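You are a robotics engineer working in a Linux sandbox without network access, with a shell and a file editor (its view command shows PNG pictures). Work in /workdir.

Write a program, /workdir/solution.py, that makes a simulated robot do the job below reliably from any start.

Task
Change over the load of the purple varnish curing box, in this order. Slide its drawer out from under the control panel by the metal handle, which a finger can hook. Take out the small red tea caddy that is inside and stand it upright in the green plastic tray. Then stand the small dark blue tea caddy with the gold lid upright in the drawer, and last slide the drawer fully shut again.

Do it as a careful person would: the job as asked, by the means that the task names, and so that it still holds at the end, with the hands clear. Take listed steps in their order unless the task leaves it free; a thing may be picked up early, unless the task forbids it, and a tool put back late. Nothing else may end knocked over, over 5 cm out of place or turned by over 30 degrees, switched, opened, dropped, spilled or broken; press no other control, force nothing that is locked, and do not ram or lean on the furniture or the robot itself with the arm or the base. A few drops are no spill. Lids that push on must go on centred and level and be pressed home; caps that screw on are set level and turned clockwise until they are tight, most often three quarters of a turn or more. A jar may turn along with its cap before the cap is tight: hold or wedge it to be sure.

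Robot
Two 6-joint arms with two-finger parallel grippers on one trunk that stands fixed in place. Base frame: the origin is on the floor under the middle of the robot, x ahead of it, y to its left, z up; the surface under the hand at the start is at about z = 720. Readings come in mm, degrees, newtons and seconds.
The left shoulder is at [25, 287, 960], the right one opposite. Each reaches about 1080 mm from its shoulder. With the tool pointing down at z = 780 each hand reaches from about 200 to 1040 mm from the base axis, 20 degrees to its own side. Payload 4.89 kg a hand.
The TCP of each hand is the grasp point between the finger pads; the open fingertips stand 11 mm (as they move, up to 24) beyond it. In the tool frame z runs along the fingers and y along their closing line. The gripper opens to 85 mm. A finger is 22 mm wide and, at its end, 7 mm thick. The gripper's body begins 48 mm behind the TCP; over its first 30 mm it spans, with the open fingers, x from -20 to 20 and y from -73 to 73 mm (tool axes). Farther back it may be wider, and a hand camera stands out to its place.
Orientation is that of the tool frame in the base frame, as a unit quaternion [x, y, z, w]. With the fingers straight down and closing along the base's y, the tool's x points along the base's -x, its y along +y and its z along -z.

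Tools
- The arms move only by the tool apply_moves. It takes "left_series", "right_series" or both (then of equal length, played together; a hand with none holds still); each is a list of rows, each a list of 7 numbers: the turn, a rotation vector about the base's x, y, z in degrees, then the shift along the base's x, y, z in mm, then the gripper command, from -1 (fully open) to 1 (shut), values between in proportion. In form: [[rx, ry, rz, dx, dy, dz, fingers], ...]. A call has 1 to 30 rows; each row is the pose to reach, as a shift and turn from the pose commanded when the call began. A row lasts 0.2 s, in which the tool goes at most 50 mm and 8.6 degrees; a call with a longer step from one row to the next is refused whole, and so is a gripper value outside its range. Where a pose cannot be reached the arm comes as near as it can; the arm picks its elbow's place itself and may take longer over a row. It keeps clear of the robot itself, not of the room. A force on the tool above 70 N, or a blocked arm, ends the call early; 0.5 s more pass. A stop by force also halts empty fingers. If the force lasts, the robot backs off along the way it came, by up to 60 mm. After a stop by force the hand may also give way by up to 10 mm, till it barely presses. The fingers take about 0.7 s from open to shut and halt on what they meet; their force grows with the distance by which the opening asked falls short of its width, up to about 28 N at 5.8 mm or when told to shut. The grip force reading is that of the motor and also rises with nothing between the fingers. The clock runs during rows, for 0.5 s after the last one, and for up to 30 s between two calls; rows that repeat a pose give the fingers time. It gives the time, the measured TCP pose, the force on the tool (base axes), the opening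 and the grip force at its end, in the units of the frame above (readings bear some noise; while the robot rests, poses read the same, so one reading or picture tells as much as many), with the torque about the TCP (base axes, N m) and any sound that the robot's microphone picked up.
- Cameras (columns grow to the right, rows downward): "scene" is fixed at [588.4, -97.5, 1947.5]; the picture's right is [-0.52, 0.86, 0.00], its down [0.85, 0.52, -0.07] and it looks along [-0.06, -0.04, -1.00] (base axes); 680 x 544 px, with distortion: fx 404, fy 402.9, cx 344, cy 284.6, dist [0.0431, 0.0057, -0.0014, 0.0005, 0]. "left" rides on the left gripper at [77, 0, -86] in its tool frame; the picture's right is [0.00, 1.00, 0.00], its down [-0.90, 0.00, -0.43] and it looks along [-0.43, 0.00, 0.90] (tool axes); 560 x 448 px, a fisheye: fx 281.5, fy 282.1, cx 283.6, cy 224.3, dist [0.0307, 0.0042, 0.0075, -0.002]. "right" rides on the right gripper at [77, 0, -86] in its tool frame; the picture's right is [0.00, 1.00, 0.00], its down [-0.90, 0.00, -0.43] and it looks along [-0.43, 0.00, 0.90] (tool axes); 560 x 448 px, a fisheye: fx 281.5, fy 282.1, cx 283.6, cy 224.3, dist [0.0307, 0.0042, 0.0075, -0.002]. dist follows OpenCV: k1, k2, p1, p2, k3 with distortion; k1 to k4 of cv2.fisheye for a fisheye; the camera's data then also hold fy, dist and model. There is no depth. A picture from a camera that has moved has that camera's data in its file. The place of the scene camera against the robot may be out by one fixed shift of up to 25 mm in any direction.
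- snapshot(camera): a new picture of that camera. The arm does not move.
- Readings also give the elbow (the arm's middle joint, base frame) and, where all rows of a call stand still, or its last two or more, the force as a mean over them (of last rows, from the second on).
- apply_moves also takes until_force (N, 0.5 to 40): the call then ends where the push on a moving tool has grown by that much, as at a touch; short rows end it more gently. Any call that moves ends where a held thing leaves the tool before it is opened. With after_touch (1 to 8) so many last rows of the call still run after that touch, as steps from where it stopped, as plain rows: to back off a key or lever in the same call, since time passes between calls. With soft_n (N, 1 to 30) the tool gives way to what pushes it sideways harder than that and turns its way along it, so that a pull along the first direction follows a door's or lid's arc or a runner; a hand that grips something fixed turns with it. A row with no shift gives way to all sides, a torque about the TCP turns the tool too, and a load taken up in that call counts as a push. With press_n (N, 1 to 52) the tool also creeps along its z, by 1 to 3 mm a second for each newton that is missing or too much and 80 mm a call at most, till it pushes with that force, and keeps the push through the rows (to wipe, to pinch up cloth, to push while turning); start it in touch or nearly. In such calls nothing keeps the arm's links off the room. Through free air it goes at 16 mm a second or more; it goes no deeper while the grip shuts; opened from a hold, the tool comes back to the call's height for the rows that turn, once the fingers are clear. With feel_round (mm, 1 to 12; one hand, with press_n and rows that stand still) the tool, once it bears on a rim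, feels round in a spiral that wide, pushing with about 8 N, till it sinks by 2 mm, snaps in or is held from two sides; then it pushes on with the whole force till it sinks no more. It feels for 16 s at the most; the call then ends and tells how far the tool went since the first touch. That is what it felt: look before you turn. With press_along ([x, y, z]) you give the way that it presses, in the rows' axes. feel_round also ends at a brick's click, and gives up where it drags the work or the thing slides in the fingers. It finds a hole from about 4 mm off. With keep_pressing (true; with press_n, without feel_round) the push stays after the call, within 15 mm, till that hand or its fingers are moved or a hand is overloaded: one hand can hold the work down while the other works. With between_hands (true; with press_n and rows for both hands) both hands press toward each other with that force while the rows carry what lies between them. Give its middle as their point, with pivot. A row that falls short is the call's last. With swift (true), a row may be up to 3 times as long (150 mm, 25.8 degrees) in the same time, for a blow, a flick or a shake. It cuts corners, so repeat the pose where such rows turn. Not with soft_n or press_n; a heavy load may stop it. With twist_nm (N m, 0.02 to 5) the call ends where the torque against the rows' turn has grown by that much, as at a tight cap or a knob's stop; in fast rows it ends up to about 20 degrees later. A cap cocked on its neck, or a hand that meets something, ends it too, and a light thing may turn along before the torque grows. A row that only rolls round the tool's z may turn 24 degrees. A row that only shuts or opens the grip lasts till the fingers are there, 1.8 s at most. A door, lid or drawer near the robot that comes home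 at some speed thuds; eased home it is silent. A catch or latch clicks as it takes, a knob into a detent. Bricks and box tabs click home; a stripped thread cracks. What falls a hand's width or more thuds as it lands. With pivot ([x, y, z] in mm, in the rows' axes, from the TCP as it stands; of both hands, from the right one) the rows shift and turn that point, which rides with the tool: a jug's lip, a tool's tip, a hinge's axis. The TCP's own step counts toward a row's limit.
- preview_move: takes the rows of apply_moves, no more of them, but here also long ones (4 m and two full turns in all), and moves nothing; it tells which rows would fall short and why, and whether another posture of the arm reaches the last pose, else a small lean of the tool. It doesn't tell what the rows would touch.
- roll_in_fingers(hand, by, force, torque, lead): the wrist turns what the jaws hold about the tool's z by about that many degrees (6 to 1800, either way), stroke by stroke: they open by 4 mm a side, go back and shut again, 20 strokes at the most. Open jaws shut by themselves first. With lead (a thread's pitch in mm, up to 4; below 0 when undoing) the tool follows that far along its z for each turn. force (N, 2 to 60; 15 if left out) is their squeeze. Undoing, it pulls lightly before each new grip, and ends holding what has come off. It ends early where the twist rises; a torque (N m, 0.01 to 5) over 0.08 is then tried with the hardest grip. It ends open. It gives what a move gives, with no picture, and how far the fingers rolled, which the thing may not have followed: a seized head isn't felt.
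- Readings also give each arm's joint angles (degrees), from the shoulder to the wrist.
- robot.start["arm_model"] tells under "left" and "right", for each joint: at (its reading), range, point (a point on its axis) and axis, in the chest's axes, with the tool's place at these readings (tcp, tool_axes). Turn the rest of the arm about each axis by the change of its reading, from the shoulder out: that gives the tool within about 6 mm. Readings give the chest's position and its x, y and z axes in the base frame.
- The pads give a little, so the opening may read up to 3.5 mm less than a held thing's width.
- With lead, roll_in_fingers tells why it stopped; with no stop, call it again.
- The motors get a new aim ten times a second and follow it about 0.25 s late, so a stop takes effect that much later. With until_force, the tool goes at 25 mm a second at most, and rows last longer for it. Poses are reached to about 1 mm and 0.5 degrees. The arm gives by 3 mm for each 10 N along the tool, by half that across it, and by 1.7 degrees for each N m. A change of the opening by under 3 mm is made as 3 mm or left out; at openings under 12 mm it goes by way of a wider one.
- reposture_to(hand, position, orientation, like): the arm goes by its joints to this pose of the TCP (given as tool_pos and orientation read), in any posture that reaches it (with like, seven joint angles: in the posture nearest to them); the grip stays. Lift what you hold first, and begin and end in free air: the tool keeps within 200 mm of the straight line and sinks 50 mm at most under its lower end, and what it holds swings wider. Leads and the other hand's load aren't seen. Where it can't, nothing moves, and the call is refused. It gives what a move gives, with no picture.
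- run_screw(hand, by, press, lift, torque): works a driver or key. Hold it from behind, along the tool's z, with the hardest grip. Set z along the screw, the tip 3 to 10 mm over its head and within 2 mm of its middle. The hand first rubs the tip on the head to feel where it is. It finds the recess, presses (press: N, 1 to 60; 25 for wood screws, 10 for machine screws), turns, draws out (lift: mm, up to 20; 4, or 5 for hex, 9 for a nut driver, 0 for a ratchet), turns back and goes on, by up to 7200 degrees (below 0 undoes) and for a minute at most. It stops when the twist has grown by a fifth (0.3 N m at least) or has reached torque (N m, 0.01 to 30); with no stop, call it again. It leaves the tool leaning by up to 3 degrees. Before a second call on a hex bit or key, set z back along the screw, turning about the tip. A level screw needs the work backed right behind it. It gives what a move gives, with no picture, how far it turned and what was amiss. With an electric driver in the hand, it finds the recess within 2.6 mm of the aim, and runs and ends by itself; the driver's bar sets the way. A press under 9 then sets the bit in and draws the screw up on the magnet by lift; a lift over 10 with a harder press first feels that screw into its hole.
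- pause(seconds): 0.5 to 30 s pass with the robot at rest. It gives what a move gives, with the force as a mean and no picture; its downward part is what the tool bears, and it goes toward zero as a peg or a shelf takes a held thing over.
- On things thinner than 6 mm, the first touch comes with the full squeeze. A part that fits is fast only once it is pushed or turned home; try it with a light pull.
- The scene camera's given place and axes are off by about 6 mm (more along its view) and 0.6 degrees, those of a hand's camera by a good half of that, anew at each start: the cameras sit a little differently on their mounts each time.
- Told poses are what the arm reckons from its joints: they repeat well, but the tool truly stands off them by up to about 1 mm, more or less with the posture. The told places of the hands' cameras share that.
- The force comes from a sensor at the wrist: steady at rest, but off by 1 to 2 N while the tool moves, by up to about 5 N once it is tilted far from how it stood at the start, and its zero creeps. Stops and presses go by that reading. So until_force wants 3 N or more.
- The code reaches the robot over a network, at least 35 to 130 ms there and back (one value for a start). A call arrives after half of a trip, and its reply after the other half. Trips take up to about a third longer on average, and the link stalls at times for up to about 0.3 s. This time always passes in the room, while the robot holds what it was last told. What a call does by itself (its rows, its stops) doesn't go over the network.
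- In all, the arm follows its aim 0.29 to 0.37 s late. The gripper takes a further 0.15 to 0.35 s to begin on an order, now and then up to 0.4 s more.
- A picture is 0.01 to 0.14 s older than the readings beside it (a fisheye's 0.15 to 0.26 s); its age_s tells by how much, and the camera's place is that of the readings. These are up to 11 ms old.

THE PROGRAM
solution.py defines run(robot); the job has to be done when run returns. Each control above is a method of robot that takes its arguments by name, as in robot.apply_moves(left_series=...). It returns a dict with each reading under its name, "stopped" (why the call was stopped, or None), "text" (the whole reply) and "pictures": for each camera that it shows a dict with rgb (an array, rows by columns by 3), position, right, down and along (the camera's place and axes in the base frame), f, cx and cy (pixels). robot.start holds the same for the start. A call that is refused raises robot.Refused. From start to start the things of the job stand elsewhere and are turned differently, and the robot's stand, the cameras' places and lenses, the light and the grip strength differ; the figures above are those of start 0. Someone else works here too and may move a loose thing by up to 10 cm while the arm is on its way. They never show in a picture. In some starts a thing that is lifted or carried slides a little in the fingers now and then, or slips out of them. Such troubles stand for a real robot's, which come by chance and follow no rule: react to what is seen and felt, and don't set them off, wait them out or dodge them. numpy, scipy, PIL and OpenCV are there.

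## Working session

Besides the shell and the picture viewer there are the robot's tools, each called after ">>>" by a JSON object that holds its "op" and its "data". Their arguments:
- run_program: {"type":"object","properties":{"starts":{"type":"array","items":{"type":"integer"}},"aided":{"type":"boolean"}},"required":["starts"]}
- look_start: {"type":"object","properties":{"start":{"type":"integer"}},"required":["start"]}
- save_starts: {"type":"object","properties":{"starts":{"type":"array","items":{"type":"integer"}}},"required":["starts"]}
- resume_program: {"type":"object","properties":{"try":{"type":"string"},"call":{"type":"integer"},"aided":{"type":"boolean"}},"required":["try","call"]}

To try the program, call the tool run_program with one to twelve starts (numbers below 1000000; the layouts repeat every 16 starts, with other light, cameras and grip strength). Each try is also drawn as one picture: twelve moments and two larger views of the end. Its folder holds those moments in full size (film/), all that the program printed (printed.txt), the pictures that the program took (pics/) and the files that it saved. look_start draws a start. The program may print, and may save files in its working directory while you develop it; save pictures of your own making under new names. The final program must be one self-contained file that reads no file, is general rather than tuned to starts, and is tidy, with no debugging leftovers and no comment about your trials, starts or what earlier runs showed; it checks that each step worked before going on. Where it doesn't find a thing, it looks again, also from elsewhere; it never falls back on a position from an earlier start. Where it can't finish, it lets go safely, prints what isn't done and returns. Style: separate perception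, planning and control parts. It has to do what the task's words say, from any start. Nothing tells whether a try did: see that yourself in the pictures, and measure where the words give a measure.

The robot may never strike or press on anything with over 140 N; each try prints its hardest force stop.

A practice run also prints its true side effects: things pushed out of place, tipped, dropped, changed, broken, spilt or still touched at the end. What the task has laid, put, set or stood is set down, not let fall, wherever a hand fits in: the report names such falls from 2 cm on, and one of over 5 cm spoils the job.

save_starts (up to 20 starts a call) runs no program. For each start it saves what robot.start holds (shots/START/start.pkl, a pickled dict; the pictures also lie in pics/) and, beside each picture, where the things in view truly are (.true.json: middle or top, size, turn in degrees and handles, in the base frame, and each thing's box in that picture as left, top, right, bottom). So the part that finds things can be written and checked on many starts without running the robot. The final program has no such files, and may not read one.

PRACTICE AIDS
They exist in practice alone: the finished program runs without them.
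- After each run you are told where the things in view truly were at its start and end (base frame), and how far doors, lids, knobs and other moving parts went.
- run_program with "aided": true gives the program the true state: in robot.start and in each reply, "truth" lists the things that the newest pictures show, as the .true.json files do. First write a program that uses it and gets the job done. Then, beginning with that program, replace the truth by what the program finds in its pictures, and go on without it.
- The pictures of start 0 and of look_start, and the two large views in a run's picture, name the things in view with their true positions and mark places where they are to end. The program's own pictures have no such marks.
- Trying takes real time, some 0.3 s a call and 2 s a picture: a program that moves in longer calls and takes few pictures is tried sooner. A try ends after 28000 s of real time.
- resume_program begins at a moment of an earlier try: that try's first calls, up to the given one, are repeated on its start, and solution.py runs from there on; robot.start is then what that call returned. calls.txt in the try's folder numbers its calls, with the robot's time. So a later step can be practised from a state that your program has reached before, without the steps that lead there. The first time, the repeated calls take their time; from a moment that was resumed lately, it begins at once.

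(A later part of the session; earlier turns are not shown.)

>>> {"op": "run_program", "data": {"starts": [0,1,3,7,11,14], "aided": true}}

```text
start 0: the program ran to its end; ended at 263 s after 98 calls; force stops 0; side effects: none; picture: runs/007_start0/film.png
truly, at the start (base frame, mm): varnish curing box drawer middle [1110.0, 50.0, 775.0], slid to 0.0 (shut 0.0, open 200.0); pass tray top [328.0, 11.0, 724.0], turned -86.0 degrees; small tea caddy middle [948.0, -352.0, 738.0], turned 148.0 degrees; empty bobbin middle [620.0, 135.0, 733.0], turned -172.0 degrees; empty bobbin middle [620.0, 220.0, 733.0], turned -24.0 degrees; empty bobbin middle [620.0, 50.0, 733.0], turned 97.0 degrees; foam pad middle [620.0, 330.0, 728.0]; passed tray middle [328.0, 11.0, 755.0], turned -86.0 degrees; reject tray middle [400.0, 430.0, 755.0], turned -92.0 degrees
truly, at the end (base frame, mm): varnish curing box drawer middle [1110.0, 50.0, 775.0], slid to 0.0 (shut 0.0, open 200.0); small tea caddy middle [310.0, 21.0, 742.0], turned 38.0 degrees; pass tray top [328.0, 11.0, 724.0], turned -86.0 degrees; small tea caddy middle [1088.0, 4.0, 770.0], turned 148.0 degrees; reject tray middle [400.0, 430.0, 755.0], turned -92.0 degrees; gift box lid middle [560.0, 780.0, 736.0], turned -91.0 degrees; drawer gift box middle [670.0, 550.0, 745.0], turned -90.0 degrees; gift box drawer middle [668.0, 550.0, 736.0], slid to 0.0 (shut 0.0, open 90.0)
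truly, parts that move: varnish curing box drawer slides from 0 (shut) to 200 (open) mm: 0 at the start, 0 to 200 on the way, 0 at the end; gift box drawer slides from 0 (shut) to 90 (open) mm: 0 at the start, 0 to 0 on the way, 0 at the end; ribbon winder crank turns from 0 (shut) to 360 (open) degrees: 0 at the start, 0 to 0 on the way, 0 at the end; ribbon winder zero button slides from 0 (shut) to 5 (open) mm: -0 at the start, -0 to -0 on the way, -0 at the end; varnish curing box power switch turns from 0 (shut) to 90 (open) degrees: 0 at the start, 0 to 0 on the way, 0 at the end; varnish curing box start button slides from 0 (shut) to 5 (open) mm: -0 at the start, -0 to -0 on the way, -0 at the end; ribbon winder bobbin cup turns from 0 (shut) to 360 (open) degrees: 0 at the start, 0 to 0 on the way, 0 at the end
 35.   0.3  0.3  1. ] uf -> [831.   53.3 793.5 -89.3  44.9   0.1] F [-9.6, -0.7, 1.6] gap 11.5  []
  #82 t233.8 l n6 [ 0.   0.   0.  35.   0.3  0.3  1. ] uf -> [866.3  53.3 793.2 -89.4  44.8  -0. ] F [-9.6, -0.6, 0.8] gap 11.5  []
  #83 t235.7 l n6 [ 0.   0.   0.  35.   0.3  0.1  1. ] uf -> [901.1  53.1 793.3 -89.4  44.8  -0. ] F [-9.7, -2.0, 2.0] gap 11.5  []
  #84 t237.6 l n6 [ 0.   0.   0.  35.   0.   0.3  1. ] uf -> [936.1  53.1 793.1 -89.4  44.8  -0. ] F [-10.5, -2.6, -1.2] gap 11.5  []
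  #85 t239.5 l n6 [ 0.   0.   0.  35.  -0.1 -0.2  1. ] uf -> [970.9  53.  793.2 -89.4  44.8  -0. ] F [-9.9, -1.2, 2.1] gap 11.5  []
  #86 t241.2 l n5 [0.  0.  0.  9.6 0.  0.4 1. ] uf -> [980.7  52.9 793.2 -89.4  44.8  -0. ] F [-9.8, -1.2, 0.2] gap 11.5  []
  #87 t242.4 l n2 [0.  0.  0.  2.5 0.  0.  1. ] uf -> [983.1  53.  793.3 -89.4  44.8  -0. ] F [-9.8, -1.6, 0.3] gap 11.5  []
  #88 t243.5 l n2 [ 0.   0.   0.   2.5 -0.1  0.1  1. ] uf -> [985.2  53.1 793.1 -89.4  44.8  -0. ] F [-10.6, -1.2, 0.6] gap 11.5  []
  #89 t244.6 l n2 [0.  0.  0.  2.5 0.  0.1 1. ] uf -> [985.2  53.1 793.1 -89.5  44.6  -0.1] F [-19.4, 1.5, 1.2] gap 11.5  []
  #90 t245.7 l n2 [0.  0.  0.  2.5 0.5 0.2 1. ] uf -> [985.3  53.1 793.1 -89.5  44.4   0. ] F [-29.4, 1.9, 1.6] gap 11.5  []
  #91 t246.8 l n2 [ 0.   0.   0.  -3.8  0.4  0.2  1. ] uf -> [985.3  53.1 793.1 -89.6  44.5  -0.1] F [-16.5, -1.2, 0.8] gap 11.5  []
  #92 t249.2 l n3 [0.  0.  0.  0.  0.  0.  0.3] uf -> [985.2  53.1 793.1 -89.6  44.5  -0.1] F [-1.2, -0.5, 0.1] gap 30.5  []
  #93 t250.9 l n5 [  0.    0.    0.  -42.   -0.4  42.8   0.3] uf -> [947.5  54.4 836.5 -89.8  45.1   0.1] F [-1.0, -0.6, 0.0] gap 30.5  []
  #94 t252.8 l n6 [  0.1   0.1   0.1 -89.9  -0.7  31.5   0.3] uf -> [857.1  54.1 867.6 -89.8  45.1   0.1] F [-0.6, -0.5, 0.1] gap 30.5  []
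  #95 t255.2 l n3 [ 0.1  0.1  0.1  0.5 -0.4  0.4 -1. ] uf -> [857.4  53.4 867.8 -89.8  45.1   0.1] F [-0.7, -0.8, -0.1] gap 85.1  []
  #96 snap left [([310.0, 21.0, 742.0], 0), ([1088.0, 4.0, 770.0], 0)] [([328.0, 11.0, 724.0], -86.0)] [([[989.0, 50.0, 788.0]], 0.0)]
    find_bar Frame(origin=array([987.2,  54.2, 720. ]), yaw=np.float64(0.29035813166097024))
Done: shutting the drawer.
  #97 t259.3 l n16 [  -8.9   21.4   44.3 -238.7  253.3   91.1   -1. ] uf -> [620.  306.8 959.7 -44.7  22.2  -0.1] F [-0.5, -0.5, 0.1] gap 85.1  []
  #98 t263.2 l n16 [ -21.1    8.5   44.1 -240.   253.2   90.3   -1. ] uf -> [ 379.1  559.8 1049.5   -0.3    0.2    0.1] F [0.0, 0.0, 0.2] gap 85.1  []
real time 524 s

start 1: the program ran to its end; ended at 216 s after 89 calls; force stops 0; side effects: none; picture: runs/007_start1/film.png
truly, at the start (base frame, mm): varnish curing box drawer middle [1110.0, 50.0, 775.0], slid to 0.0 (shut 0.0, open 200.0); pass tray top [390.0, 49.0, 724.0], turned 70.0 degrees; small tea caddy middle [657.0, -482.0, 738.0], turned -162.0 degrees; empty bobbin middle [608.0, 135.0, 733.0], turned -172.0 degrees; empty bobbin middle [608.0, 220.0, 733.0], turned -24.0 degrees; empty bobbin middle [608.0, 50.0, 733.0], turned 97.0 degrees; passed tray middle [390.0, 49.0, 755.0], turned 70.0 degrees; foam pad middle [620.0, 330.0, 728.0]; reject tray middle [400.0, 430.0, 755.0], turned -92.0 degrees
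truly, at the end (base frame, mm): varnish curing box drawer middle [1110.0, 50.0, 775.0], slid to 0.0 (shut 0.0, open 200.0); small tea caddy middle [427.0, 28.0, 742.0], turned 6.0 degrees; pass tray top [390.0, 49.0, 724.0], turned 70.0 degrees; small tea caddy middle [1090.0, 4.0, 770.0], turned 107.0 degrees; reject tray middle [400.0, 430.0, 755.0], turned -92.0 degrees; drawer gift box middle [670.0, 550.0, 745.0], turned -90.0 degrees
truly, parts that move: varnish curing box drawer slides from 0 (shut) to 200 (open) mm: 0 at the start, 0 to 200 on the way, 0 at the end; gift box drawer slides from 0 (shut) to 90 (open) mm: 0 at the start, 0 to 0 on the way, 0 at the end; ribbon winder crank turns from 0 (shut) to 360 (open) degrees: 0 at the start, 0 to 0 on the way, 0 at the end; ribbon winder zero button slides from 0 (shut) to 5 (open) mm: -0 at the start, -0 to -0 on the way, -0 at the end; varnish curing box power switch turns from 0 (shut) to 90 (open) degrees: 0 at the start, 0 to 0 on the way, 0 at the end; varnish curing box start button slides from 0 (shut) to 5 (open) mm: -0 at the start, -0 to -0 on the way, -0 at the end; ribbon winder bobbin cup turns from 0 (shut) to 360 (open) degrees: 0 at the start, 0 to 0 on the way, 0 at the end
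] uf -> [832.3  52.3 792.4 -89.6  45.    0.2] F [-10.3, 1.2, 0.9] gap 11.5  []
  #73 t186.9 l n6 [ 0.   0.   0.  35.   0.4  0.4  1. ] uf -> [867.2  52.2 792.1 -89.4  45.    0.3] F [-9.6, -1.4, -0.5] gap 11.5  []
  #74 t188.8 l n6 [ 0.   0.   0.  35.  -0.   0.2  1. ] uf -> [902.4  52.3 792.2 -89.4  45.    0.3] F [-10.4, 1.1, 0.4] gap 11.5  []
  #75 t190.8 l n6 [ 0.   0.   0.  35.   0.4  0.3  1. ] uf -> [936.8  52.4 792.1 -89.5  44.8   0.3] F [-10.6, -1.1, -2.1] gap 11.5  []
  #76 t192.7 l n6 [ 0.   0.   0.  35.   0.1 -0.1  1. ] uf -> [971.7  52.5 792.2 -89.6  44.7   0.2] F [-10.2, -0.8, -0.7] gap 11.5  []
  #77 t194.4 l n5 [ 0.   0.   0.   8.8 -0.   0.1  1. ] uf -> [981.4  52.4 792.  -89.5  44.8   0.3] F [-10.6, 0.5, -0.5] gap 11.5  []
  #78 t195.6 l n2 [0.  0.  0.  2.5 0.2 0.2 1. ] uf -> [983.9  52.4 792.1 -89.5  44.8   0.3] F [-10.6, -2.6, -1.2] gap 11.5  []
  #79 t196.7 l n2 [ 0.   0.   0.   2.5 -0.4  0.1  1. ] uf -> [985.8  52.6 792.1 -89.5  44.8   0.3] F [-11.0, 0.1, -1.1] gap 11.5  []
  #80 t198.1 l n2 [0.  0.  0.  2.5 0.1 0.1 1. ] uf -> [985.8  52.6 792.1 -89.6  44.8   0.2] F [-22.7, 2.9, -0.4] gap 11.5  []
  #81 t199.2 l n2 [0.  0.  0.  2.5 0.6 0.2 1. ] uf -> [985.9  52.6 792.1 -89.6  44.6   0.2] F [-29.1, 2.4, 0.1] gap 11.5  []
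  #82 t200.4 l n2 [ 0.   0.   0.  -3.7  0.4  0.2  1. ] uf -> [985.9  52.6 792.1 -89.6  44.6   0.2] F [-14.8, -1.0, -0.2] gap 11.5  []
  #83 t202.5 l n3 [0.  0.  0.  0.  0.  0.  0.3] uf -> [985.8  52.5 792.  -89.5  44.6   0.3] F [-2.4, -0.5, -1.5] gap 29.9  []
  #84 t204.4 l n5 [  0.    0.    0.  -42.2  -0.1  42.7   0.3] uf -> [947.9  53.7 836.2 -89.9  45.1  -0.1] F [-1.1, -0.5, -2.1] gap 30.2  []
  #85 t206.3 l n6 [ -0.1   0.1   0.1 -89.   -1.1  31.8   0.3] uf -> [858.5  52.8 867.9 -89.9  45.2  -0.1] F [-1.6, -1.1, -1.2] gap 30.2  []
  #86 t207.7 l n3 [-0.1  0.2  0.1  0.4 -0.2  0.1 -1. ] uf -> [859.5  52.9 868.2 -89.5  44.6   0.3] F [-1.9, -0.4, -1.3] gap 85.0  []
  #87 snap left [([427.0, 28.0, 742.0], 0), ([1090.0, 4.0, 770.0], 0)] [([390.0, 49.0, 724.0], 70.0)] [([[989.0, 50.0, 788.0]], 0.0)]
    find_bar Frame(origin=array([988.6,  53.8, 720. ]), yaw=np.float64(0.26551452130226555))
Done: shutting the drawer.
  #88 t211.8 l n16 [  -8.8   21.1   44.3 -239.8  253.5   90.9   -1. ] uf -> [619.8 306.5 958.7 -44.9  22.6   0.1] F [-0.5, -1.2, -0.8] gap 85.0  []
  #89 t215.8 l n16 [ -21.4    9.    44.4 -239.8  253.5   91.3   -1. ] uf -> [ 380.   559.4 1050.1   -0.     0.     0.2] F [0.2, -0.2, -0.5] gap 85.0  []
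real time 468 s

start 3: the program ran to its end; ended at 210 s after 87 calls; force stops 0; side effects: none; picture: runs/007_start3/film.png
truly, at the start (base frame, mm): varnish curing box drawer middle [1060.0, 0.0, 775.0], slid to 0.0 (shut 0.0, open 200.0); small tea caddy middle [1020.0, -43.0, 770.0], turned 170.0 degrees; pass tray top [303.0, -77.0, 724.0], turned 92.0 degrees; small tea caddy middle [727.0, -352.0, 738.0], turned 118.0 degrees; empty bobbin middle [544.0, 170.0, 733.0], turned -24.0 degrees; empty bobbin middle [544.0, 85.0, 733.0], turned -172.0 degrees; foam pad middle [570.0, 280.0, 728.0]; empty bobbin middle [544.0, 0.0, 733.0], turned 97.0 degrees; reject tray middle [350.0, 380.0, 755.0], turned -92.0 degrees; passed tray middle [303.0, -77.0, 755.0], turned 92.0 degrees; ribbon winder crank middle [873.0, 335.0, 820.0], turned to 0.0 degrees (shut 0.0, open 360.0); drawer gift box middle [620.0, 500.0, 745.0], turned -90.0 degrees; gift box drawer middle [618.0, 500.0, 736.0], slid to 0.0 (shut 0.0, open 90.0)
truly, at the end (base frame, mm): varnish curing box drawer middle [1060.0, 0.0, 775.0], slid to 0.0 (shut 0.0, open 200.0); small tea caddy middle [302.0, -68.0, 742.0], turned 170.0 degrees; pass tray top [303.0, -77.0, 724.0], turned 92.0 degrees; reject tray middle [350.0, 380.0, 755.0], turned -92.0 degrees; drawer gift box middle [620.0, 500.0, 745.0], turned -90.0 degrees
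truly, parts that move: varnish curing box drawer slides from 0 (shut) to 200 (open) mm: 0 at the start, 0 to 200 on the way, 0 at the end; ribbon winder crank turns from 0 (shut) to 360 (open) degrees: 0 at the start, 0 to 0 on the way, 0 at the end; gift box drawer slides from 0 (shut) to 90 (open) mm: 0 at the start, 0 to 0 on the way, 0 at the end; ribbon winder zero button slides from 0 (shut) to 5 (open) mm: -0 at the start, -0 to -0 on the way, -0 at the end; ribbon winder bobbin cup turns from 0 (shut) to 360 (open) degrees: 0 at the start, 0 to 0 on the way, 0 at the end; varnish curing box power switch turns from 0 (shut) to 90 (open) degrees: 0 at the start, 0 to 0 on the way, 0 at the end; varnish curing box start button slides from 0 (shut) to 5 (open) mm: -0 at the start, -0 to -0 on the way, -0 at the end
78.4   5.9 792.8 -89.7  44.8   0.7] F [-12.2, -2.6, 0.0] gap 11.6  []
  #71 t180.6 l n6 [ 0.   0.   0.  35.  -0.2  0.1  1. ] uf -> [813.5   6.  792.6 -89.8  44.8   0.5] F [-12.7, -1.5, 0.9] gap 11.6  []
  #72 t182.5 l n6 [ 0.   0.   0.  35.   0.   0.3  1. ] uf -> [848.5   6.1 792.6 -89.7  44.7   0.6] F [-12.7, -1.5, -2.2] gap 11.6  []
  #73 t184.4 l n6 [ 0.   0.   0.  35.   0.  -0.2  1. ] uf -> [883.2   5.9 792.7 -89.7  44.6   0.6] F [-12.8, -1.0, -1.2] gap 11.6  []
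  #74 t186.4 l n6 [ 0.   0.   0.  35.   0.1 -0.1  1. ] uf -> [918.8   6.  792.8 -89.7  44.5   0.5] F [-12.5, -1.0, -1.1] gap 11.6  []
  #75 t188.1 l n5 [ 0.   0.   0.  10.   0.2 -0.1  1. ] uf -> [928.8   5.9 792.6 -89.7  44.5   0.5] F [-12.5, -2.7, 0.2] gap 11.6  []
  #76 t189.2 l n2 [ 0.   0.   0.   2.5 -0.1  0.2  1. ] uf -> [931.4   6.  792.4 -89.8  44.6   0.5] F [-12.3, -1.0, -1.2] gap 11.6  []
  #77 t190.4 l n2 [ 0.   0.   0.   2.5  0.2 -0.1  1. ] uf -> [933.8   5.9 792.5 -89.8  44.6   0.5] F [-14.4, -1.3, -0.1] gap 11.6  []
  #78 t191.5 l n2 [0.  0.  0.  2.5 0.2 0.1 1. ] uf -> [933.8   5.9 792.5 -89.7  44.6   0.6] F [-22.6, 0.7, 0.2] gap 11.6  []
  #79 t192.7 l n2 [0.  0.  0.  2.5 0.5 0.2 1. ] uf -> [933.9   5.9 792.5 -89.8  44.4   0.6] F [-30.3, 0.1, 0.5] gap 11.6  []
  #80 t194.0 l n3 [ 0.   0.   0.  -4.   0.3  0.2  1. ] uf -> [933.9   5.9 792.5 -89.8  44.5   0.6] F [-17.0, -2.3, -0.6] gap 11.6  []
  #81 t196.8 l n3 [0.  0.  0.  0.  0.  0.  0.3] uf -> [933.9   5.9 792.5 -89.6  44.5   0.7] F [-2.5, -1.9, -1.4] gap 30.0  []
  #82 t198.5 l n5 [  0.    0.    0.  -42.1   0.4  42.8   0.3] uf -> [895.5   8.3 835.3 -90.2  45.    0.5] F [-0.6, -1.9, -1.3] gap 30.0  []
  #83 t200.4 l n6 [  0.4  -0.    0.4 -89.5  -2.9  32.7   0.3] uf -> [806.4   5.6 867.8 -90.3  45.   -0.2] F [-0.9, -1.9, -1.2] gap 30.0  []
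  #84 t202.4 l n3 [-0.1  0.  -0.1 -0.4 -0.2  0.2 -1. ] uf -> [806.5   5.5 867.9 -90.1  44.9  -0. ] F [-0.7, -1.9, -1.3] gap 85.2  []
  #85 snap left [([302.0, -68.0, 742.0], 0), ([1062.0, 4.0, 770.0], 0)] [([303.0, -77.0, 724.0], 92.0)] [([[939.0, 0.0, 788.0]], 0.0)]
    find_bar Frame(origin=array([935.5,   5.3, 720. ]), yaw=np.float64(-0.1966045467994495))
Done: shutting the drawer.
  #86 t206.5 l n16 [  -8.8   21.3   44.5 -213.2  277.2   91.1   -1. ] uf -> [592.2 282.4 959.2 -45.2  22.6   0.1] F [-0.9, 0.1, -1.1] gap 85.2  []
  #87 t210.4 l n16 [ -21.4    9.    44.6 -212.2  277.6   90.8   -1. ] uf -> [ 380.4  559.8 1050.4   -0.1    0.2   -0.1] F [-0.1, -0.5, 0.0] gap 85.2  []
real time 446 s

start 7: the program ran to its end; ended at 224 s after 95 calls; force stops 0; side effects: none; picture: runs/007_start7/film.png
truly, at the start (base frame, mm): varnish curing box drawer middle [1010.0, 0.0, 775.0], slid to 0.0 (shut 0.0, open 200.0); small tea caddy middle [1059.0, -52.0, 770.0], turned -139.0 degrees; pass tray top [308.0, -71.0, 724.0], turned -83.0 degrees; small tea caddy middle [614.0, -530.0, 738.0], turned -75.0 degrees; empty bobbin middle [502.0, 85.0, 733.0], turned -172.0 degrees; empty bobbin middle [502.0, 170.0, 733.0], turned -24.0 degrees; empty bobbin middle [502.0, 0.0, 733.0], turned 97.0 degrees; foam pad middle [520.0, 280.0, 728.0]; varnish curing box power switch middle [928.0, 120.0, 895.0], turned to 0.0 degrees (shut 0.0, open 90.0); passed tray middle [308.0, -71.0, 755.0], turned -83.0 degrees; ribbon winder crank middle [823.0, 335.0, 820.0], turned to 0.0 degrees (shut 0.0, open 360.0); varnish curing box start button middle [934.0, 40.0, 902.0], slid to -0.0 (shut 0.0, open 5.0); reject tray middle [300.0, 380.0, 755.0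], turned -92.0 degrees
truly, at the end (base frame, mm): varnish curing box drawer middle [1010.0, 0.0, 775.0], slid to 0.0 (shut 0.0, open 200.0); small tea caddy middle [310.0, -64.0, 742.0], turned -135.0 degrees; pass tray top [308.0, -71.0, 724.0], turned -83.0 degrees; small tea caddy middle [1041.0, 6.0, 770.0], turned -74.0 degrees; gift box lid middle [460.0, 730.0, 736.0], turned -91.0 degrees; drawer gift box middle [570.0, 500.0, 745.0], turned -90.0 degrees; reject tray middle [300.0, 380.0, 755.0], turned -92.0 degrees; gift box drawer middle [568.0, 500.0, 736.0], slid to 0.0 (shut 0.0, open 90.0); foam pad middle [520.0, 280.0, 728.0]
truly, parts that move: varnish curing box drawer slides from 0 (shut) to 200 (open) mm: 0 at the start, 0 to 200 on the way, 0 at the end; varnish curing box power switch turns from 0 (shut) to 90 (open) degrees: 0 at the start, 0 to 0 on the way, 0 at the end; ribbon winder crank turns from 0 (shut) to 360 (open) degrees: 0 at the start, 0 to 0 on the way, 0 at the end; varnish curing box start button slides from 0 (shut) to 5 (open) mm: -0 at the start, -0 to -0 on the way, -0 at the end; gift box drawer slides from 0 (shut) to 90 (open) mm: 0 at the start, 0 to 0 on the way, 0 at the end; ribbon winder zero button slides from 0 (shut) to 5 (open) mm: -0 at the start, -0 to -0 on the way, -0 at the end; ribbon winder bobbin cup turns from 0 (shut) to 360 (open) degrees: 0 at the start, 0 to 0 on the way, 0 at the end
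.  -0.5  0.4  1. ] uf -> [730.3   8.7 793.  -89.9  45.    0.7] F [-10.1, 5.5, 4.8] gap 11.5  []
  #79 t194.7 l n6 [ 0.   0.   0.  35.   0.2  0.6  1. ] uf -> [765.1   8.5 793.  -90.1  44.9   0.5] F [-9.6, 1.8, 2.3] gap 11.5  []
  #80 t196.6 l n6 [ 0.   0.   0.  35.  -0.4  0.1  1. ] uf -> [799.9   8.8 793.2 -90.1  44.9   0.5] F [-9.9, 3.1, 2.0] gap 11.5  []
  #81 t198.5 l n6 [ 0.   0.   0.  35.  -0.2  0.1  1. ] uf -> [835.4   8.8 793.2 -90.   45.    0.4] F [-10.5, 4.2, 3.2] gap 11.5  []
  #82 t200.5 l n6 [ 0.   0.   0.  35.  -0.   0.3  1. ] uf -> [870.1   8.4 793.3 -90.   45.    0.4] F [-10.2, 3.7, 1.9] gap 11.5  []
  #83 t202.2 l n5 [ 0.   0.   0.  10.   0.3  0.1  1. ] uf -> [879.7   8.7 793.  -90.   45.    0.4] F [-10.1, 5.3, -0.2] gap 11.5  []
  #84 t203.4 l n2 [ 0.   0.   0.   2.5  0.7 -0.3  1. ] uf -> [883.2   8.8 793.1 -89.8  44.9   0.6] F [-9.7, 2.2, 1.2] gap 11.5  []
  #85 t204.5 l n2 [ 0.   0.   0.   2.5  0.2 -0.1  1. ] uf -> [884.8   8.7 793.  -89.8  44.9   0.6] F [-10.9, 1.5, 2.0] gap 11.5  []
  #86 t205.7 l n2 [0.  0.  0.  2.5 0.1 0.1 1. ] uf -> [884.8   8.7 793.1 -89.9  44.8   0.7] F [-17.4, 3.8, 2.7] gap 11.5  []
  #87 t206.8 l n2 [0.  0.  0.  2.5 0.5 0.2 1. ] uf -> [884.9   8.7 793.1 -90.   44.7   0.5] F [-25.2, 3.3, 2.8] gap 11.5  []
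  #88 t207.9 l n2 [ 0.   0.   0.  -3.3  0.4  0.2  1. ] uf -> [884.9   8.7 793.1 -90.   44.7   0.5] F [-14.8, 0.3, 0.5] gap 11.5  []
  #89 t210.1 l n3 [0.  0.  0.  0.  0.  0.  0.3] uf -> [884.8   8.6 793.1 -89.9  44.6   0.7] F [0.1, 0.2, 1.2] gap 30.5  []
  #90 t211.8 l n5 [  0.    0.    0.  -42.2   0.6  42.7   0.3] uf -> [847.2  10.1 836.2 -90.6  45.    0.2] F [0.2, 0.2, 1.0] gap 30.5  []
  #91 t213.9 l n6 [  0.1   0.   -0.3 -90.5  -3.   31.8   0.3] uf -> [757.2   7.5 868.3 -91.2  45.2   0.3] F [0.2, -0.7, 1.7] gap 30.5  []
  #92 t215.8 l n3 [ 0.2  0.2  0.4 -0.5 -0.4 -0.3 -1. ] uf -> [757.    6.7 868.2 -91.1  45.1  -0.1] F [0.1, 0.0, 0.8] gap 85.2  []
  #93 snap left [([310.0, -64.0, 742.0], 0), ([1041.0, 6.0, 770.0], 0)] [([308.0, -71.0, 724.0], -83.0)] [([[889.0, 0.0, 788.0]], 0.0)]
    find_bar Frame(origin=array([887.1,   5.5, 720. ]), yaw=np.float64(-1.0455215569797818))
Done: shutting the drawer.
  #94 t220.0 l n16 [  -8.6   21.5   44.9 -188.5  276.6   90.9   -1. ] uf -> [568.3 283.2 959.1 -45.6  22.5   0. ] F [-0.3, 0.3, -0.1] gap 85.2  []
  #95 t223.9 l n16 [ -21.3    9.    45.  -188.3  276.8   90.9   -1. ] uf -> [ 379.8  560.4 1050.4   -0.2   -0.    -0.3] F [0.3, -0.1, -0.2] gap 85.2  []
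real time 481 s

start 11: the program ran to its end; ended at 226 s after 92 calls; force stops 0; side effects: none; picture: runs/007_start11/film.png
truly, at the start (base frame, mm): varnish curing box drawer middle [1110.0, 50.0, 775.0], slid to 0.0 (shut 0.0, open 200.0); pass tray top [501.0, 56.0, 724.0], turned -86.0 degrees; small tea caddy middle [834.0, -495.0, 738.0], turned -6.0 degrees; passed tray middle [501.0, 56.0, 755.0], turned -86.0 degrees; foam pad middle [620.0, 330.0, 728.0]; empty bobbin middle [795.0, 135.0, 733.0], turned -172.0 degrees; empty bobbin middle [795.0, 220.0, 733.0], turned -24.0 degrees; empty bobbin middle [795.0, 50.0, 733.0], turned 97.0 degrees; reject tray middle [400.0, 430.0, 755.0], turned -92.0 degrees
truly, at the end (base frame, mm): varnish curing box drawer middle [1110.0, 50.0, 775.0], slid to -0.0 (shut 0.0, open 200.0); small tea caddy middle [532.0, 63.0, 742.0], turned 118.0 degrees; pass tray top [501.0, 56.0, 724.0], turned -86.0 degrees; small tea caddy middle [1090.0, 0.0, 770.0], turned -6.0 degrees; reject tray middle [400.0, 430.0, 755.0], turned -92.0 degrees; drawer gift box middle [670.0, 550.0, 745.0], turned -90.0 degrees; gift box drawer middle [668.0, 550.0, 736.0], slid to 0.0 (shut 0.0, open 90.0)
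truly, parts that move: varnish curing box drawer slides from 0 (shut) to 200 (open) mm: 0 at the start, 0 to 200 on the way, -0 at the end; gift box drawer slides from 0 (shut) to 90 (open) mm: 0 at the start, 0 to 0 on the way, 0 at the end; ribbon winder crank turns from 0 (shut) to 360 (open) degrees: 0 at the start, 0 to 0 on the way, 0 at the end; ribbon winder zero button slides from 0 (shut) to 5 (open) mm: -0 at the start, -0 to -0 on the way, -0 at the end; varnish curing box power switch turns from 0 (shut) to 90 (open) degrees: 0 at the start, 0 to 0 on the way, 0 at the end; varnish curing box start button slides from 0 (shut) to 5 (open) mm: -0 at the start, -0 to -0 on the way, -0 at the end; ribbon winder bobbin cup turns from 0 (shut) to 360 (open) degrees: 0 at the start, 0 to 0 on the way, 0 at the end
1. ] uf -> [830.8  46.3 792.2 -88.9  44.8  -0.8] F [-8.3, 0.0, 3.2] gap 11.6  []
  #76 t196.0 l n6 [ 0.   0.   0.  35.   0.8  0.1  1. ] uf -> [865.7  46.2 792.1 -88.9  44.8  -0.8] F [-8.6, -1.0, 3.4] gap 11.6  []
  #77 t198.0 l n6 [ 0.   0.   0.  35.   0.6  0.2  1. ] uf -> [900.7  46.2 792.  -88.9  44.8  -0.7] F [-8.8, -2.4, 2.3] gap 11.6  []
  #78 t199.9 l n6 [ 0.   0.   0.  35.   0.4 -0.   1. ] uf -> [935.9  46.  792.2 -88.9  44.6  -0.7] F [-8.7, -1.1, 3.4] gap 11.6  []
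  #79 t201.9 l n6 [ 0.   0.   0.  35.   0.6  0.2  1. ] uf -> [970.2  45.9 792.1 -88.9  44.8  -0.7] F [-8.3, -3.8, 3.4] gap 11.6  []
  #80 t203.9 l n6 [ 0.   0.   0.  10.  -0.8  0.2  1. ] uf -> [980.8  46.  792.1 -88.8  44.7  -0.6] F [-8.7, -1.2, 2.4] gap 11.6  []
  #81 t205.0 l n2 [ 0.   0.   0.   2.5 -0.6  0.   1. ] uf -> [983.7  46.3 792.2 -88.8  44.7  -0.6] F [-8.3, -1.1, 1.2] gap 11.6  []
  #82 t206.2 l n2 [ 0.   0.   0.   2.5 -0.6 -0.2  1. ] uf -> [985.1  46.2 792.2 -88.7  45.   -0.4] F [-11.4, 0.8, 3.3] gap 11.6  []
  #83 t207.3 l n2 [ 0.   0.   0.   2.5 -0.2  0.2  1. ] uf -> [985.1  46.2 792.2 -88.7  44.8  -0.4] F [-21.8, 3.9, 2.1] gap 11.6  []
  #84 t208.5 l n2 [ 0.   0.   0.   2.5  0.4 -0.1  1. ] uf -> [985.1  46.2 792.2 -88.8  44.6  -0.6] F [-28.2, 3.9, 3.8] gap 11.6  []
  #85 t209.7 l n2 [ 0.   0.   0.  -3.8  0.1  0.2  1. ] uf -> [985.1  46.2 792.2 -88.9  44.6  -0.5] F [-17.7, 0.4, 1.8] gap 11.6  []
  #86 t212.5 l n3 [0.  0.  0.  0.  0.  0.  0.3] uf -> [985.1  46.3 792.2 -88.9  44.6  -0.5] F [-0.2, 3.2, 2.4] gap 30.0  []
  #87 t214.2 l n5 [  0.    0.    0.  -42.1  -1.3  42.7   0.3] uf -> [948.2  47.4 835.6 -87.8  45.1   0.3] F [0.1, 3.4, 2.1] gap 30.0  []
  #88 t216.2 l n6 [  0.2   0.2   0.  -90.5   1.4  32.4   0.3] uf -> [857.8  49.1 867.6 -87.8  45.1   0.3] F [0.3, 3.2, 2.1] gap 30.0  []
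  #89 t218.2 l n3 [ 0.2  0.2  0.  -0.1 -0.3  0.4 -1. ] uf -> [857.6  48.5 868.5 -88.2  44.7  -0.3] F [0.0, 3.5, 2.2] gap 85.2  []
  #90 snap left [([532.0, 63.0, 742.0], 0), ([1090.0, 0.0, 770.0], 0)] [([501.0, 56.0, 724.0], -86.0)] [([[989.0, 50.0, 788.0]], -0.0)]
    find_bar Frame(origin=array([987.3,  53.6, 720. ]), yaw=np.float64(2.0425140133260244))
Done: shutting the drawer.
  #91 t222.4 l n16 [  -9.4   20.9   43.4 -238.8  255.8   90.8   -1. ] uf -> [618.7 304.8 959.7 -44.4  22.2  -0.5] F [-0.2, 0.8, 0.9] gap 85.2  []
  #92 t226.3 l n16 [ -21.3    8.2   43.7 -238.7  255.2   90.3   -1. ] uf -> [ 380.   559.5 1048.9    0.2    0.3    0. ] F [-0.1, -0.6, -0.4] gap 85.2  []
real time 471 s

start 14: the program ran to its end; ended at 271 s after 103 calls; force stops 0; side effects: none; picture: runs/007_start14/film.png
truly, at the start (base frame, mm): varnish curing box drawer middle [1060.0, 50.0, 775.0], slid to 0.0 (shut 0.0, open 200.0); pass tray top [410.0, 106.0, 724.0], turned -157.0 degrees; small tea caddy middle [1008.0, -504.0, 738.0], turned -130.0 degrees; passed tray middle [410.0, 106.0, 755.0], turned -157.0 degrees; foam pad middle [570.0, 330.0, 728.0]; empty bobbin middle [732.0, 135.0, 733.0], turned -172.0 degrees; empty bobbin middle [732.0, 220.0, 733.0], turned -24.0 degrees; empty bobbin middle [732.0, 50.0, 733.0], turned 97.0 degrees
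truly, at the end (base frame, mm): varnish curing box drawer middle [860.0, 50.0, 775.0], slid to 200.0 (shut 0.0, open 200.0); small tea caddy middle [414.0, 79.0, 742.0], turned -141.0 degrees; pass tray top [410.0, 106.0, 724.0], turned -157.0 degrees; small tea caddy middle [1008.0, -504.0, 738.0], turned -130.0 degrees; varnish curing box drawer compartment top [914.0, 50.0, 752.0], turned -90.0 degrees; reject tray middle [350.0, 430.0, 755.0], turned -92.0 degrees; drawer gift box middle [620.0, 550.0, 745.0], turned -90.0 degrees; gift box drawer middle [618.0, 550.0, 736.0], slid to 0.0 (shut 0.0, open 90.0); gift box lid middle [510.0, 780.0, 736.0], turned -91.0 degrees; foam pad middle [570.0, 330.0, 728.0]
truly, parts that move: varnish curing box drawer slides from 0 (shut) to 200 (open) mm: 0 at the start, 0 to 200 on the way, 200 at the end; gift box drawer slides from 0 (shut) to 90 (open) mm: 0 at the start, 0 to 0 on the way, 0 at the end; ribbon winder crank turns from 0 (shut) to 360 (open) degrees: 0 at the start, 0 to 0 on the way, 0 at the end; ribbon winder zero button slides from 0 (shut) to 5 (open) mm: -0 at the start, -0 to -0 on the way, -0 at the end; varnish curing box power switch turns from 0 (shut) to 90 (open) degrees: 0 at the start, 0 to 0 on the way, 0 at the end; ribbon winder bobbin cup turns from 0 (shut) to 360 (open) degrees: 0 at the start, 0 to 0 on the way, 0 at the end; varnish curing box start button slides from 0 (shut) to 5 (open) mm: -0 at the start, -0 to -0 on the way, -0 at the end; hot melt dispenser pump lever turns from 0 (shut) to 45 (open) degrees: -0 at the start, -0 to -0 on the way, -0 at the end
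8 188.2 -95.4  -1. ] uf -> [935.4 588.5 945.4   0.1  -0.2  20. ] F [0.2, -0.1, -0.6] gap 85.2  []
  #93 snap left [([414.0, 79.0, 742.0], 0), ([1008.0, -504.0, 738.0], 0)] [([410.0, 106.0, 724.0], -157.0)] [([[739.0, 50.0, 788.0]], 200.0)]
    find_caddies []
  #94 t247.7 l n20 [   0.2   -0.2  -90.1 -135.4  -60.3   95.2   -1. ] uf -> [ 799.9  527.4 1040.4  -90.2   -0.1   20.2] F [-0.3, 0.1, -1.1] gap 85.2  []
  #95 snap left [([414.0, 79.0, 742.0], 0), ([1008.0, -504.0, 738.0], 0)] [([410.0, 106.0, 724.0], -157.0)] [([[739.0, 50.0, 788.0]], 200.0)]
    find_caddies [(array([597.4, 537.4, 744. ]), array([0.5, 0.9, 0. ]), 0.63, 0)]
  #96 t251.5 l n11 [   0.2   -0.1    0.2 -202.5   65.   -95.1   -1. ] uf -> [597.5 592.9 945.5 -89.6  -0.1  19.9] F [0.1, -0.1, -0.4] gap 85.2  []
  #97 snap left [([414.0, 79.0, 742.0], 0), ([1008.0, -504.0, 738.0], 0)] [([410.0, 106.0, 724.0], -157.0)] [([[739.0, 50.0, 788.0]], 200.0)]
    find_caddies [(array([1018.1,  530. ,  744. ]), array([1., 0., 0.]), 0.59, 1), (array([618.3, 529. , 744. ]), array([0.2, 1. , 0. ]), 0.58, 0)]
  #98 t256.9 l n20 [ -0.   -0.2  89.6 -55.1 -55.5  -0.2  -1. ] uf -> [542.4 537.5 944.9  -0.2   0.2  19.9] F [-0.2, 0.2, -0.6] gap 85.2  []
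  #99 snap left [([414.0, 79.0, 742.0], 0), ([1008.0, -504.0, 738.0], 0)] [([410.0, 106.0, 724.0], -157.0)] [([[739.0, 50.0, 788.0]], 200.0)]
    find_caddies [(array([632.4, 553.4, 738. ]), array([0., 0., 1.]), 0.55, 0)]
  #100 t260.1 l n12 [  -0.2   -0.1    0.2 -220.6 -137.5   95.7   -1. ] uf -> [ 352.   418.4 1027.9   -0.1    0.1   20. ] F [0.1, 0.4, -0.7] gap 85.2  ["left hand out of reach, approached as far as the arm can: row 10 (row 10: the arm would meet the robot's body; short by 19.0 mm and 0.0 degrees)"]
Leaving out one view: the left arm did not reach its aim.
  #101 t264.8 l n20 [ -0.1   0.1 -89.9  98.  109.8  12.7  -1. ] uf -> [ 450.2  527.9 1040.   -89.9   -0.1   20. ] F [-0.1, -0.1, -0.7] gap 85.2  []
  #102 snap left [([414.0, 79.0, 742.0], 0), ([1008.0, -504.0, 738.0], 0)] [([410.0, 106.0, 724.0], -157.0)] [([[739.0, 50.0, 788.0]], 200.0)]
    find_caddies [(array([1226.1, -202.6,  738. ]), array([0., 0., 1.]), 0.6, 0), (array([634.5, 535.9, 744. ]), array([0., 1., 0.]), 0.56, 0)]
Stopped: the blue caddy was not found. Not done: standing the blue caddy in the drawer; shutting the drawer.
  #103 t270.9 l n24 [ 15.7  15.6  88.9 -70.2  32.1  10.   -1. ] uf -> [ 379.7  560.  1050.3   -0.     0.     0.3] F [0.4, -0.8, 0.1] gap 85.2  []
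real time 535 s
```

```bash
cd /workdir && grep -n -v "^  #[0-9]* t" runs/007_start14/printed.txt | cut -c1-260 | head -90; grep -n "Setback\|Leaving" runs/007*/printed.txt
```

```text
1:    camera_offset [ 2.2  4.8 -6.8]
2:    camera_offset [ 0.3 -1.7 -0.6]
5:  #3 snap scene [([1008.0, -504.0, 738.0], 0)] [([410.0, 106.0, 724.0], -157.0)] [([[939.0, 50.0, 788.0]], 0.0)]
6:    find_box Frame(origin=array([952.3,  64.8, 720. ]), yaw=np.float64(-0.8168582740525092))
7:    find_tray (Frame(origin=array([416.5, 123.7, 720. ]), yaw=np.float64(22.686048949419458)), np.float64(0.9985769851057774))
10:  #6 snap left [([1154.0, 56.0, 770.0], 0), ([1008.0, -504.0, 738.0], 0)] [([410.0, 106.0, 724.0], -157.0)] [([[939.0, 50.0, 788.0]], 0.0)]
11:    find_bar Frame(origin=array([937.9,  53.7, 720. ]), yaw=np.float64(-0.8168582740525092))
13:  #8 snap left [([1154.0, 56.0, 770.0], 0), ([1008.0, -504.0, 738.0], 0)] [([410.0, 106.0, 724.0], -157.0)] [([[939.0, 50.0, 788.0]], 0.0)]
14:    find_bar Frame(origin=array([936.6,  55.4, 720. ]), yaw=np.float64(-0.8168582740525092))
15:Done: finding the box and the tray.
34:  #27 snap left [([954.0, 56.0, 770.0], 0), ([1008.0, -504.0, 738.0], 0)] [([410.0, 106.0, 724.0], -157.0)] [([[739.0, 50.0, 788.0]], 200.0)]
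35:    find_bar Frame(origin=array([738.3,  55.3, 720. ]), yaw=np.float64(-0.8168582740525092))
36:Done: opening the drawer.
38:  #29 snap left [([954.0, 56.0, 770.0], 0), ([1008.0, -504.0, 738.0], 0)] [([410.0, 106.0, 724.0], -157.0)] [([[739.0, 50.0, 788.0]], 200.0)]
39:    find_caddies [(array([952.9,  59.2, 770. ]), array([0., 0., 1.]), 0.94, 1)]
40:    find_caddies [(array([952.9,  59.2, 770. ]), array([0., 0., 1.]), 0.94, 1)]
41:    PLAN Move(side='left', pick=array([947. ,  59.3, 781.6,  -0.8,   0. ,  27. ]), opening=np.float64(80.0), goal='tray', height=18.0, place=array([421.6,  99.5, 753.6, -15.8,   0. ,  27. ]), release=np.float64(80.0)) room [11.2]
44:  #32 snap left [([954.0, 56.0, 770.0], 0), ([1008.0, -504.0, 738.0], 0)] [([410.0, 106.0, 724.0], -157.0)] [([[739.0, 50.0, 788.0]], 200.0)]
45:    find_caddies [(array([951.6,  55.4, 770. ]), array([0., 0., 1.]), 0.92, 1)]
46:    PLAN Move(side='left', pick=array([945.7,  55.5, 781.6,  -0.8,   0. ,  27. ]), opening=np.float64(80.0), goal='tray', height=18.0, place=array([421.6,  99.5, 753.6, -15.8,   0. ,  27. ]), release=np.float64(80.0)) room [12.4]
53:  #39 snap left [([429.0, 97.0, 889.0], 0), ([1008.0, -504.0, 738.0], 0)] [([410.0, 106.0, 724.0], -157.0)] [([[739.0, 50.0, 788.0]], 200.0)]
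54:    find_tray (Frame(origin=array([399.3, 104.9, 720. ]), yaw=np.float64(26.44250871915034)), np.float64(0.6099690755456723))
56:  #41 snap left [([415.0, 80.0, 888.0], 0), ([1008.0, -504.0, 738.0], 0)] [([410.0, 106.0, 724.0], -157.0)] [([[739.0, 50.0, 788.0]], 200.0)]
57:    find_tray (Frame(origin=array([401.2, 105.2, 720. ]), yaw=np.float64(25.45617381398383)), np.float64(0.6440150471107672))
62:  #46 snap left [([414.0, 79.0, 742.0], 0), ([1008.0, -504.0, 738.0], 0)] [([410.0, 106.0, 724.0], -157.0)] [([[739.0, 50.0, 788.0]], 200.0)]
63:    find_caddies [(array([413.1,  78.7, 742. ]), array([0., 0., 1.]), 0.93, 1), (array([432.6, 343.1, 744. ]), array([-0.2,  1. ,  0. ]), 0.6, 1)]
64:Done: standing the red caddy in the tray.
66:  #48 snap scene [([414.0, 79.0, 742.0], 0), ([1008.0, -504.0, 738.0], 0)] [([410.0, 106.0, 724.0], -157.0)] [([[739.0, 50.0, 788.0]], 200.0)]
67:    find_caddies [(array([424.1,  91.9, 742. ]), array([0., 0., 1.]), 0.88, 0), (array([1023.6, -492. ,  738. ]), array([0., 0., 1.]), 0.82, 0), (array([630.4, 595.6, 744. ]), array([-0., -1.,  0.]), 0.59, 0)]
69:  #50 snap right [([414.0, 79.0, 742.0], 0), ([1008.0, -504.0, 738.0], 0)] [([410.0, 106.0, 724.0], -157.0)] [([[739.0, 50.0, 788.0]], 200.0)]
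70:    find_caddies [(array([1006.2, -505.6,  738. ]), array([0., 0., 1.]), 0.89, 0)]
73:  #53 snap left [([414.0, 79.0, 742.0], 0), ([1008.0, -504.0, 738.0], 0)] [([410.0, 106.0, 724.0], -157.0)] [([[739.0, 50.0, 788.0]], 200.0)]
74:    find_caddies [(array([636.5, 530.6, 744. ]), array([-0.4,  0.9,  0. ]), 0.53, 0)]
76:  #55 snap left [([414.0, 79.0, 742.0], 0), ([1008.0, -504.0, 738.0], 0)] [([410.0, 106.0, 724.0], -157.0)] [([[739.0, 50.0, 788.0]], 200.0)]
77:    find_caddies [(array([618.1, 553.9, 738. ]), array([0., 0., 1.]), 0.54, 0)]
80:  #58 snap right [([414.0, 79.0, 742.0], 0), ([1008.0, -504.0, 738.0], 0)] [([410.0, 106.0, 724.0], -157.0)] [([[739.0, 50.0, 788.0]], 200.0)]
81:    find_caddies [(array([1007.2, -506.1,  738. ]), array([0., 0., 1.]), 0.76, 1)]
83:  #60 snap right [([414.0, 79.0, 742.0], 0), ([1008.0, -504.0, 738.0], 0)] [([410.0, 106.0, 724.0], -157.0)] [([[739.0, 50.0, 788.0]], 200.0)]
84:    find_caddies [(array([1010.9, -505.1,  738. ]), array([0., 0., 1.]), 0.86, 0)]
86:  #62 snap right [([414.0, 79.0, 742.0], 0), ([1008.0, -504.0, 738.0], 0)] [([410.0, 106.0, 724.0], -157.0)] [([[739.0, 50.0, 788.0]], 200.0)]
87:    find_caddies []
89:Leaving out one view: the right arm did not reach its aim.
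91:  #65 snap right [([414.0, 79.0, 742.0], 0), ([1008.0, -504.0, 738.0], 0)] [([410.0, 106.0, 724.0], -157.0)] [([[739.0, 50.0, 788.0]], 200.0)]
92:    find_caddies []
95:  #68 snap left [([414.0, 79.0, 742.0], 0), ([1008.0, -504.0, 738.0], 0)] [([410.0, 106.0, 724.0], -157.0)] [([[739.0, 50.0, 788.0]], 200.0)]
96:    find_caddies [(array([1029.4,  254. ,  738. ]), array([0., 0., 1.]), 0.75, 0), (array([1009.1, -495.6,  738. ]), array([0., 0., 1.]), 0.72, 1)]
98:  #70 snap left [([414.0, 79.0, 742.0], 0), ([1008.0, -504.0, 738.0], 0)] [([410.0, 106.0, 724.0], -157.0)] [([[739.0, 50.0, 788.0]], 200.0)]
99:    find_caddies [(array([1004.1, -502.4,  738. ]), array([0., 0., 1.]), 0.59, 1)]
102:  #73 snap right [([414.0, 79.0, 742.0], 0), ([1008.0, -504.0, 738.0], 0)] [([410.0, 106.0, 724.0], -157.0)] [([[739.0, 50.0, 788.0]], 200.0)]
103:    find_caddies []
107:  #77 snap left [([414.0, 79.0, 742.0], 0), ([1008.0, -504.0, 738.0], 0)] [([410.0, 106.0, 724.0], -157.0)] [([[739.0, 50.0, 788.0]], 200.0)]
108:    find_caddies []
112:  #81 snap right [([414.0, 79.0, 742.0], 0), ([1008.0, -504.0, 738.0], 0)] [([410.0, 106.0, 724.0], -157.0)] [([[739.0, 50.0, 788.0]], 200.0)]
113:    find_caddies [(array([1004.7, -505.3,  738. ]), array([0., 0., 1.]), 0.79, 1), (array([1181.9,  222.2,  738. ]), array([0., 0., 1.]), 0.54, 0)]
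115:  #83 snap right [([414.0, 79.0, 742.0], 0), ([1008.0, -504.0, 738.0], 0)] [([410.0, 106.0, 724.0], -157.0)] [([[739.0, 50.0, 788.0]], 200.0)]
116:    find_caddies [(array([1005.8, -501.2,  738. ]), array([0., 0., 1.]), 0.86, 0)]
118:  #85 snap right [([414.0, 79.0, 742.0], 0), ([1008.0, -504.0, 738.0], 0)] [([410.0, 106.0, 724.0], -157.0)] [([[739.0, 50.0, 788.0]], 200.0)]
119:    find_caddies []
121:  #87 snap right [([414.0, 79.0, 742.0], 0), ([1008.0, -504.0, 738.0], 0)] [([410.0, 106.0, 724.0], -157.0)] [([[739.0, 50.0, 788.0]], 200.0)]
122:    find_caddies []
126:  #91 snap left [([414.0, 79.0, 742.0], 0), ([1008.0, -504.0, 738.0], 0)] [([410.0, 106.0, 724.0], -157.0)] [([[739.0, 50.0, 788.0]], 200.0)]
127:    find_caddies [(array([990.7, 587.9, 744. ]), array([1. , 0.3, 0. ]), 0.58, 1), (array([620.2, 558.9, 738. ]), array([0., 0., 1.]), 0.55, 0)]
129:  #93 snap left [([414.0, 79.0, 742.0], 0), ([1008.0, -504.0, 738.0], 0)] [([410.0, 106.0, 724.0], -157.0)] [([[739.0, 50.0, 788.0]], 200.0)]
130:    find_caddies []
132:  #95 snap left [([414.0, 79.0, 742.0], 0), ([1008.0, -504.0, 738.0], 0)] [([410.0, 106.0, 724.0], -157.0)] [([[739.0, 50.0, 788.0]], 200.0)]
133:    find_caddies [(array([597.4, 537.4, 744. ]), array([0.5, 0.9, 0. ]), 0.63, 0)]
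135:  #97 snap left [([414.0, 79.0, 742.0], 0), ([1008.0, -504.0, 738.0], 0)] [([410.0, 106.0, 724.0], -157.0)] [([[739.0, 50.0, 788.0]], 200.0)]
136:    find_caddies [(array([1018.1,  530. ,  744. ]), array([1., 0., 0.]), 0.59, 1), (array([618.3, 529. , 744. ]), array([0.2, 1. , 0. ]), 0.58, 0)]
138:  #99 snap left [([414.0, 79.0, 742.0], 0), ([1008.0, -504.0, 738.0], 0)] [([410.0, 106.0, 724.0], -157.0)] [([[739.0, 50.0, 788.0]], 200.0)]
139:    find_caddies [(array([632.4, 553.4, 738. ]), array([0., 0., 1.]), 0.55, 0)]
141:Leaving out one view: the left arm did not reach its aim.
143:  #102 snap left [([414.0, 79.0, 742.0], 0), ([1008.0, -504.0, 738.0], 0)] [([410.0, 106.0, 724.0], -157.0)] [([[739.0, 50.0, 788.0]], 200.0)]
144:    find_caddies [(array([1226.1, -202.6,  738. ]), array([0., 0., 1.]), 0.6, 0), (array([634.5, 535.9, 744. ]), array([0., 1., 0.]), 0.56, 0)]
145:Stopped: the blue caddy was not found. Not done: standing the blue caddy in the drawer; shutting the drawer.
147:real time 535 s
runs/007_start0/printed.txt:39:Setback: there is no clear way for the left arm.
runs/007_start0/printed.txt:50:Setback: there is no clear way for the left arm.
runs/007_start14/printed.txt:89:Leaving out one view: the right arm did not reach its aim.
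runs/007_start14/printed.txt:141:Leaving out one view: the left arm did not reach its aim.
runs/007_start7/printed.txt:76:Setback: the right arm was stopped in row 7 (right hand): the held thing left the tool; the commanded pose is now the measured one.
```

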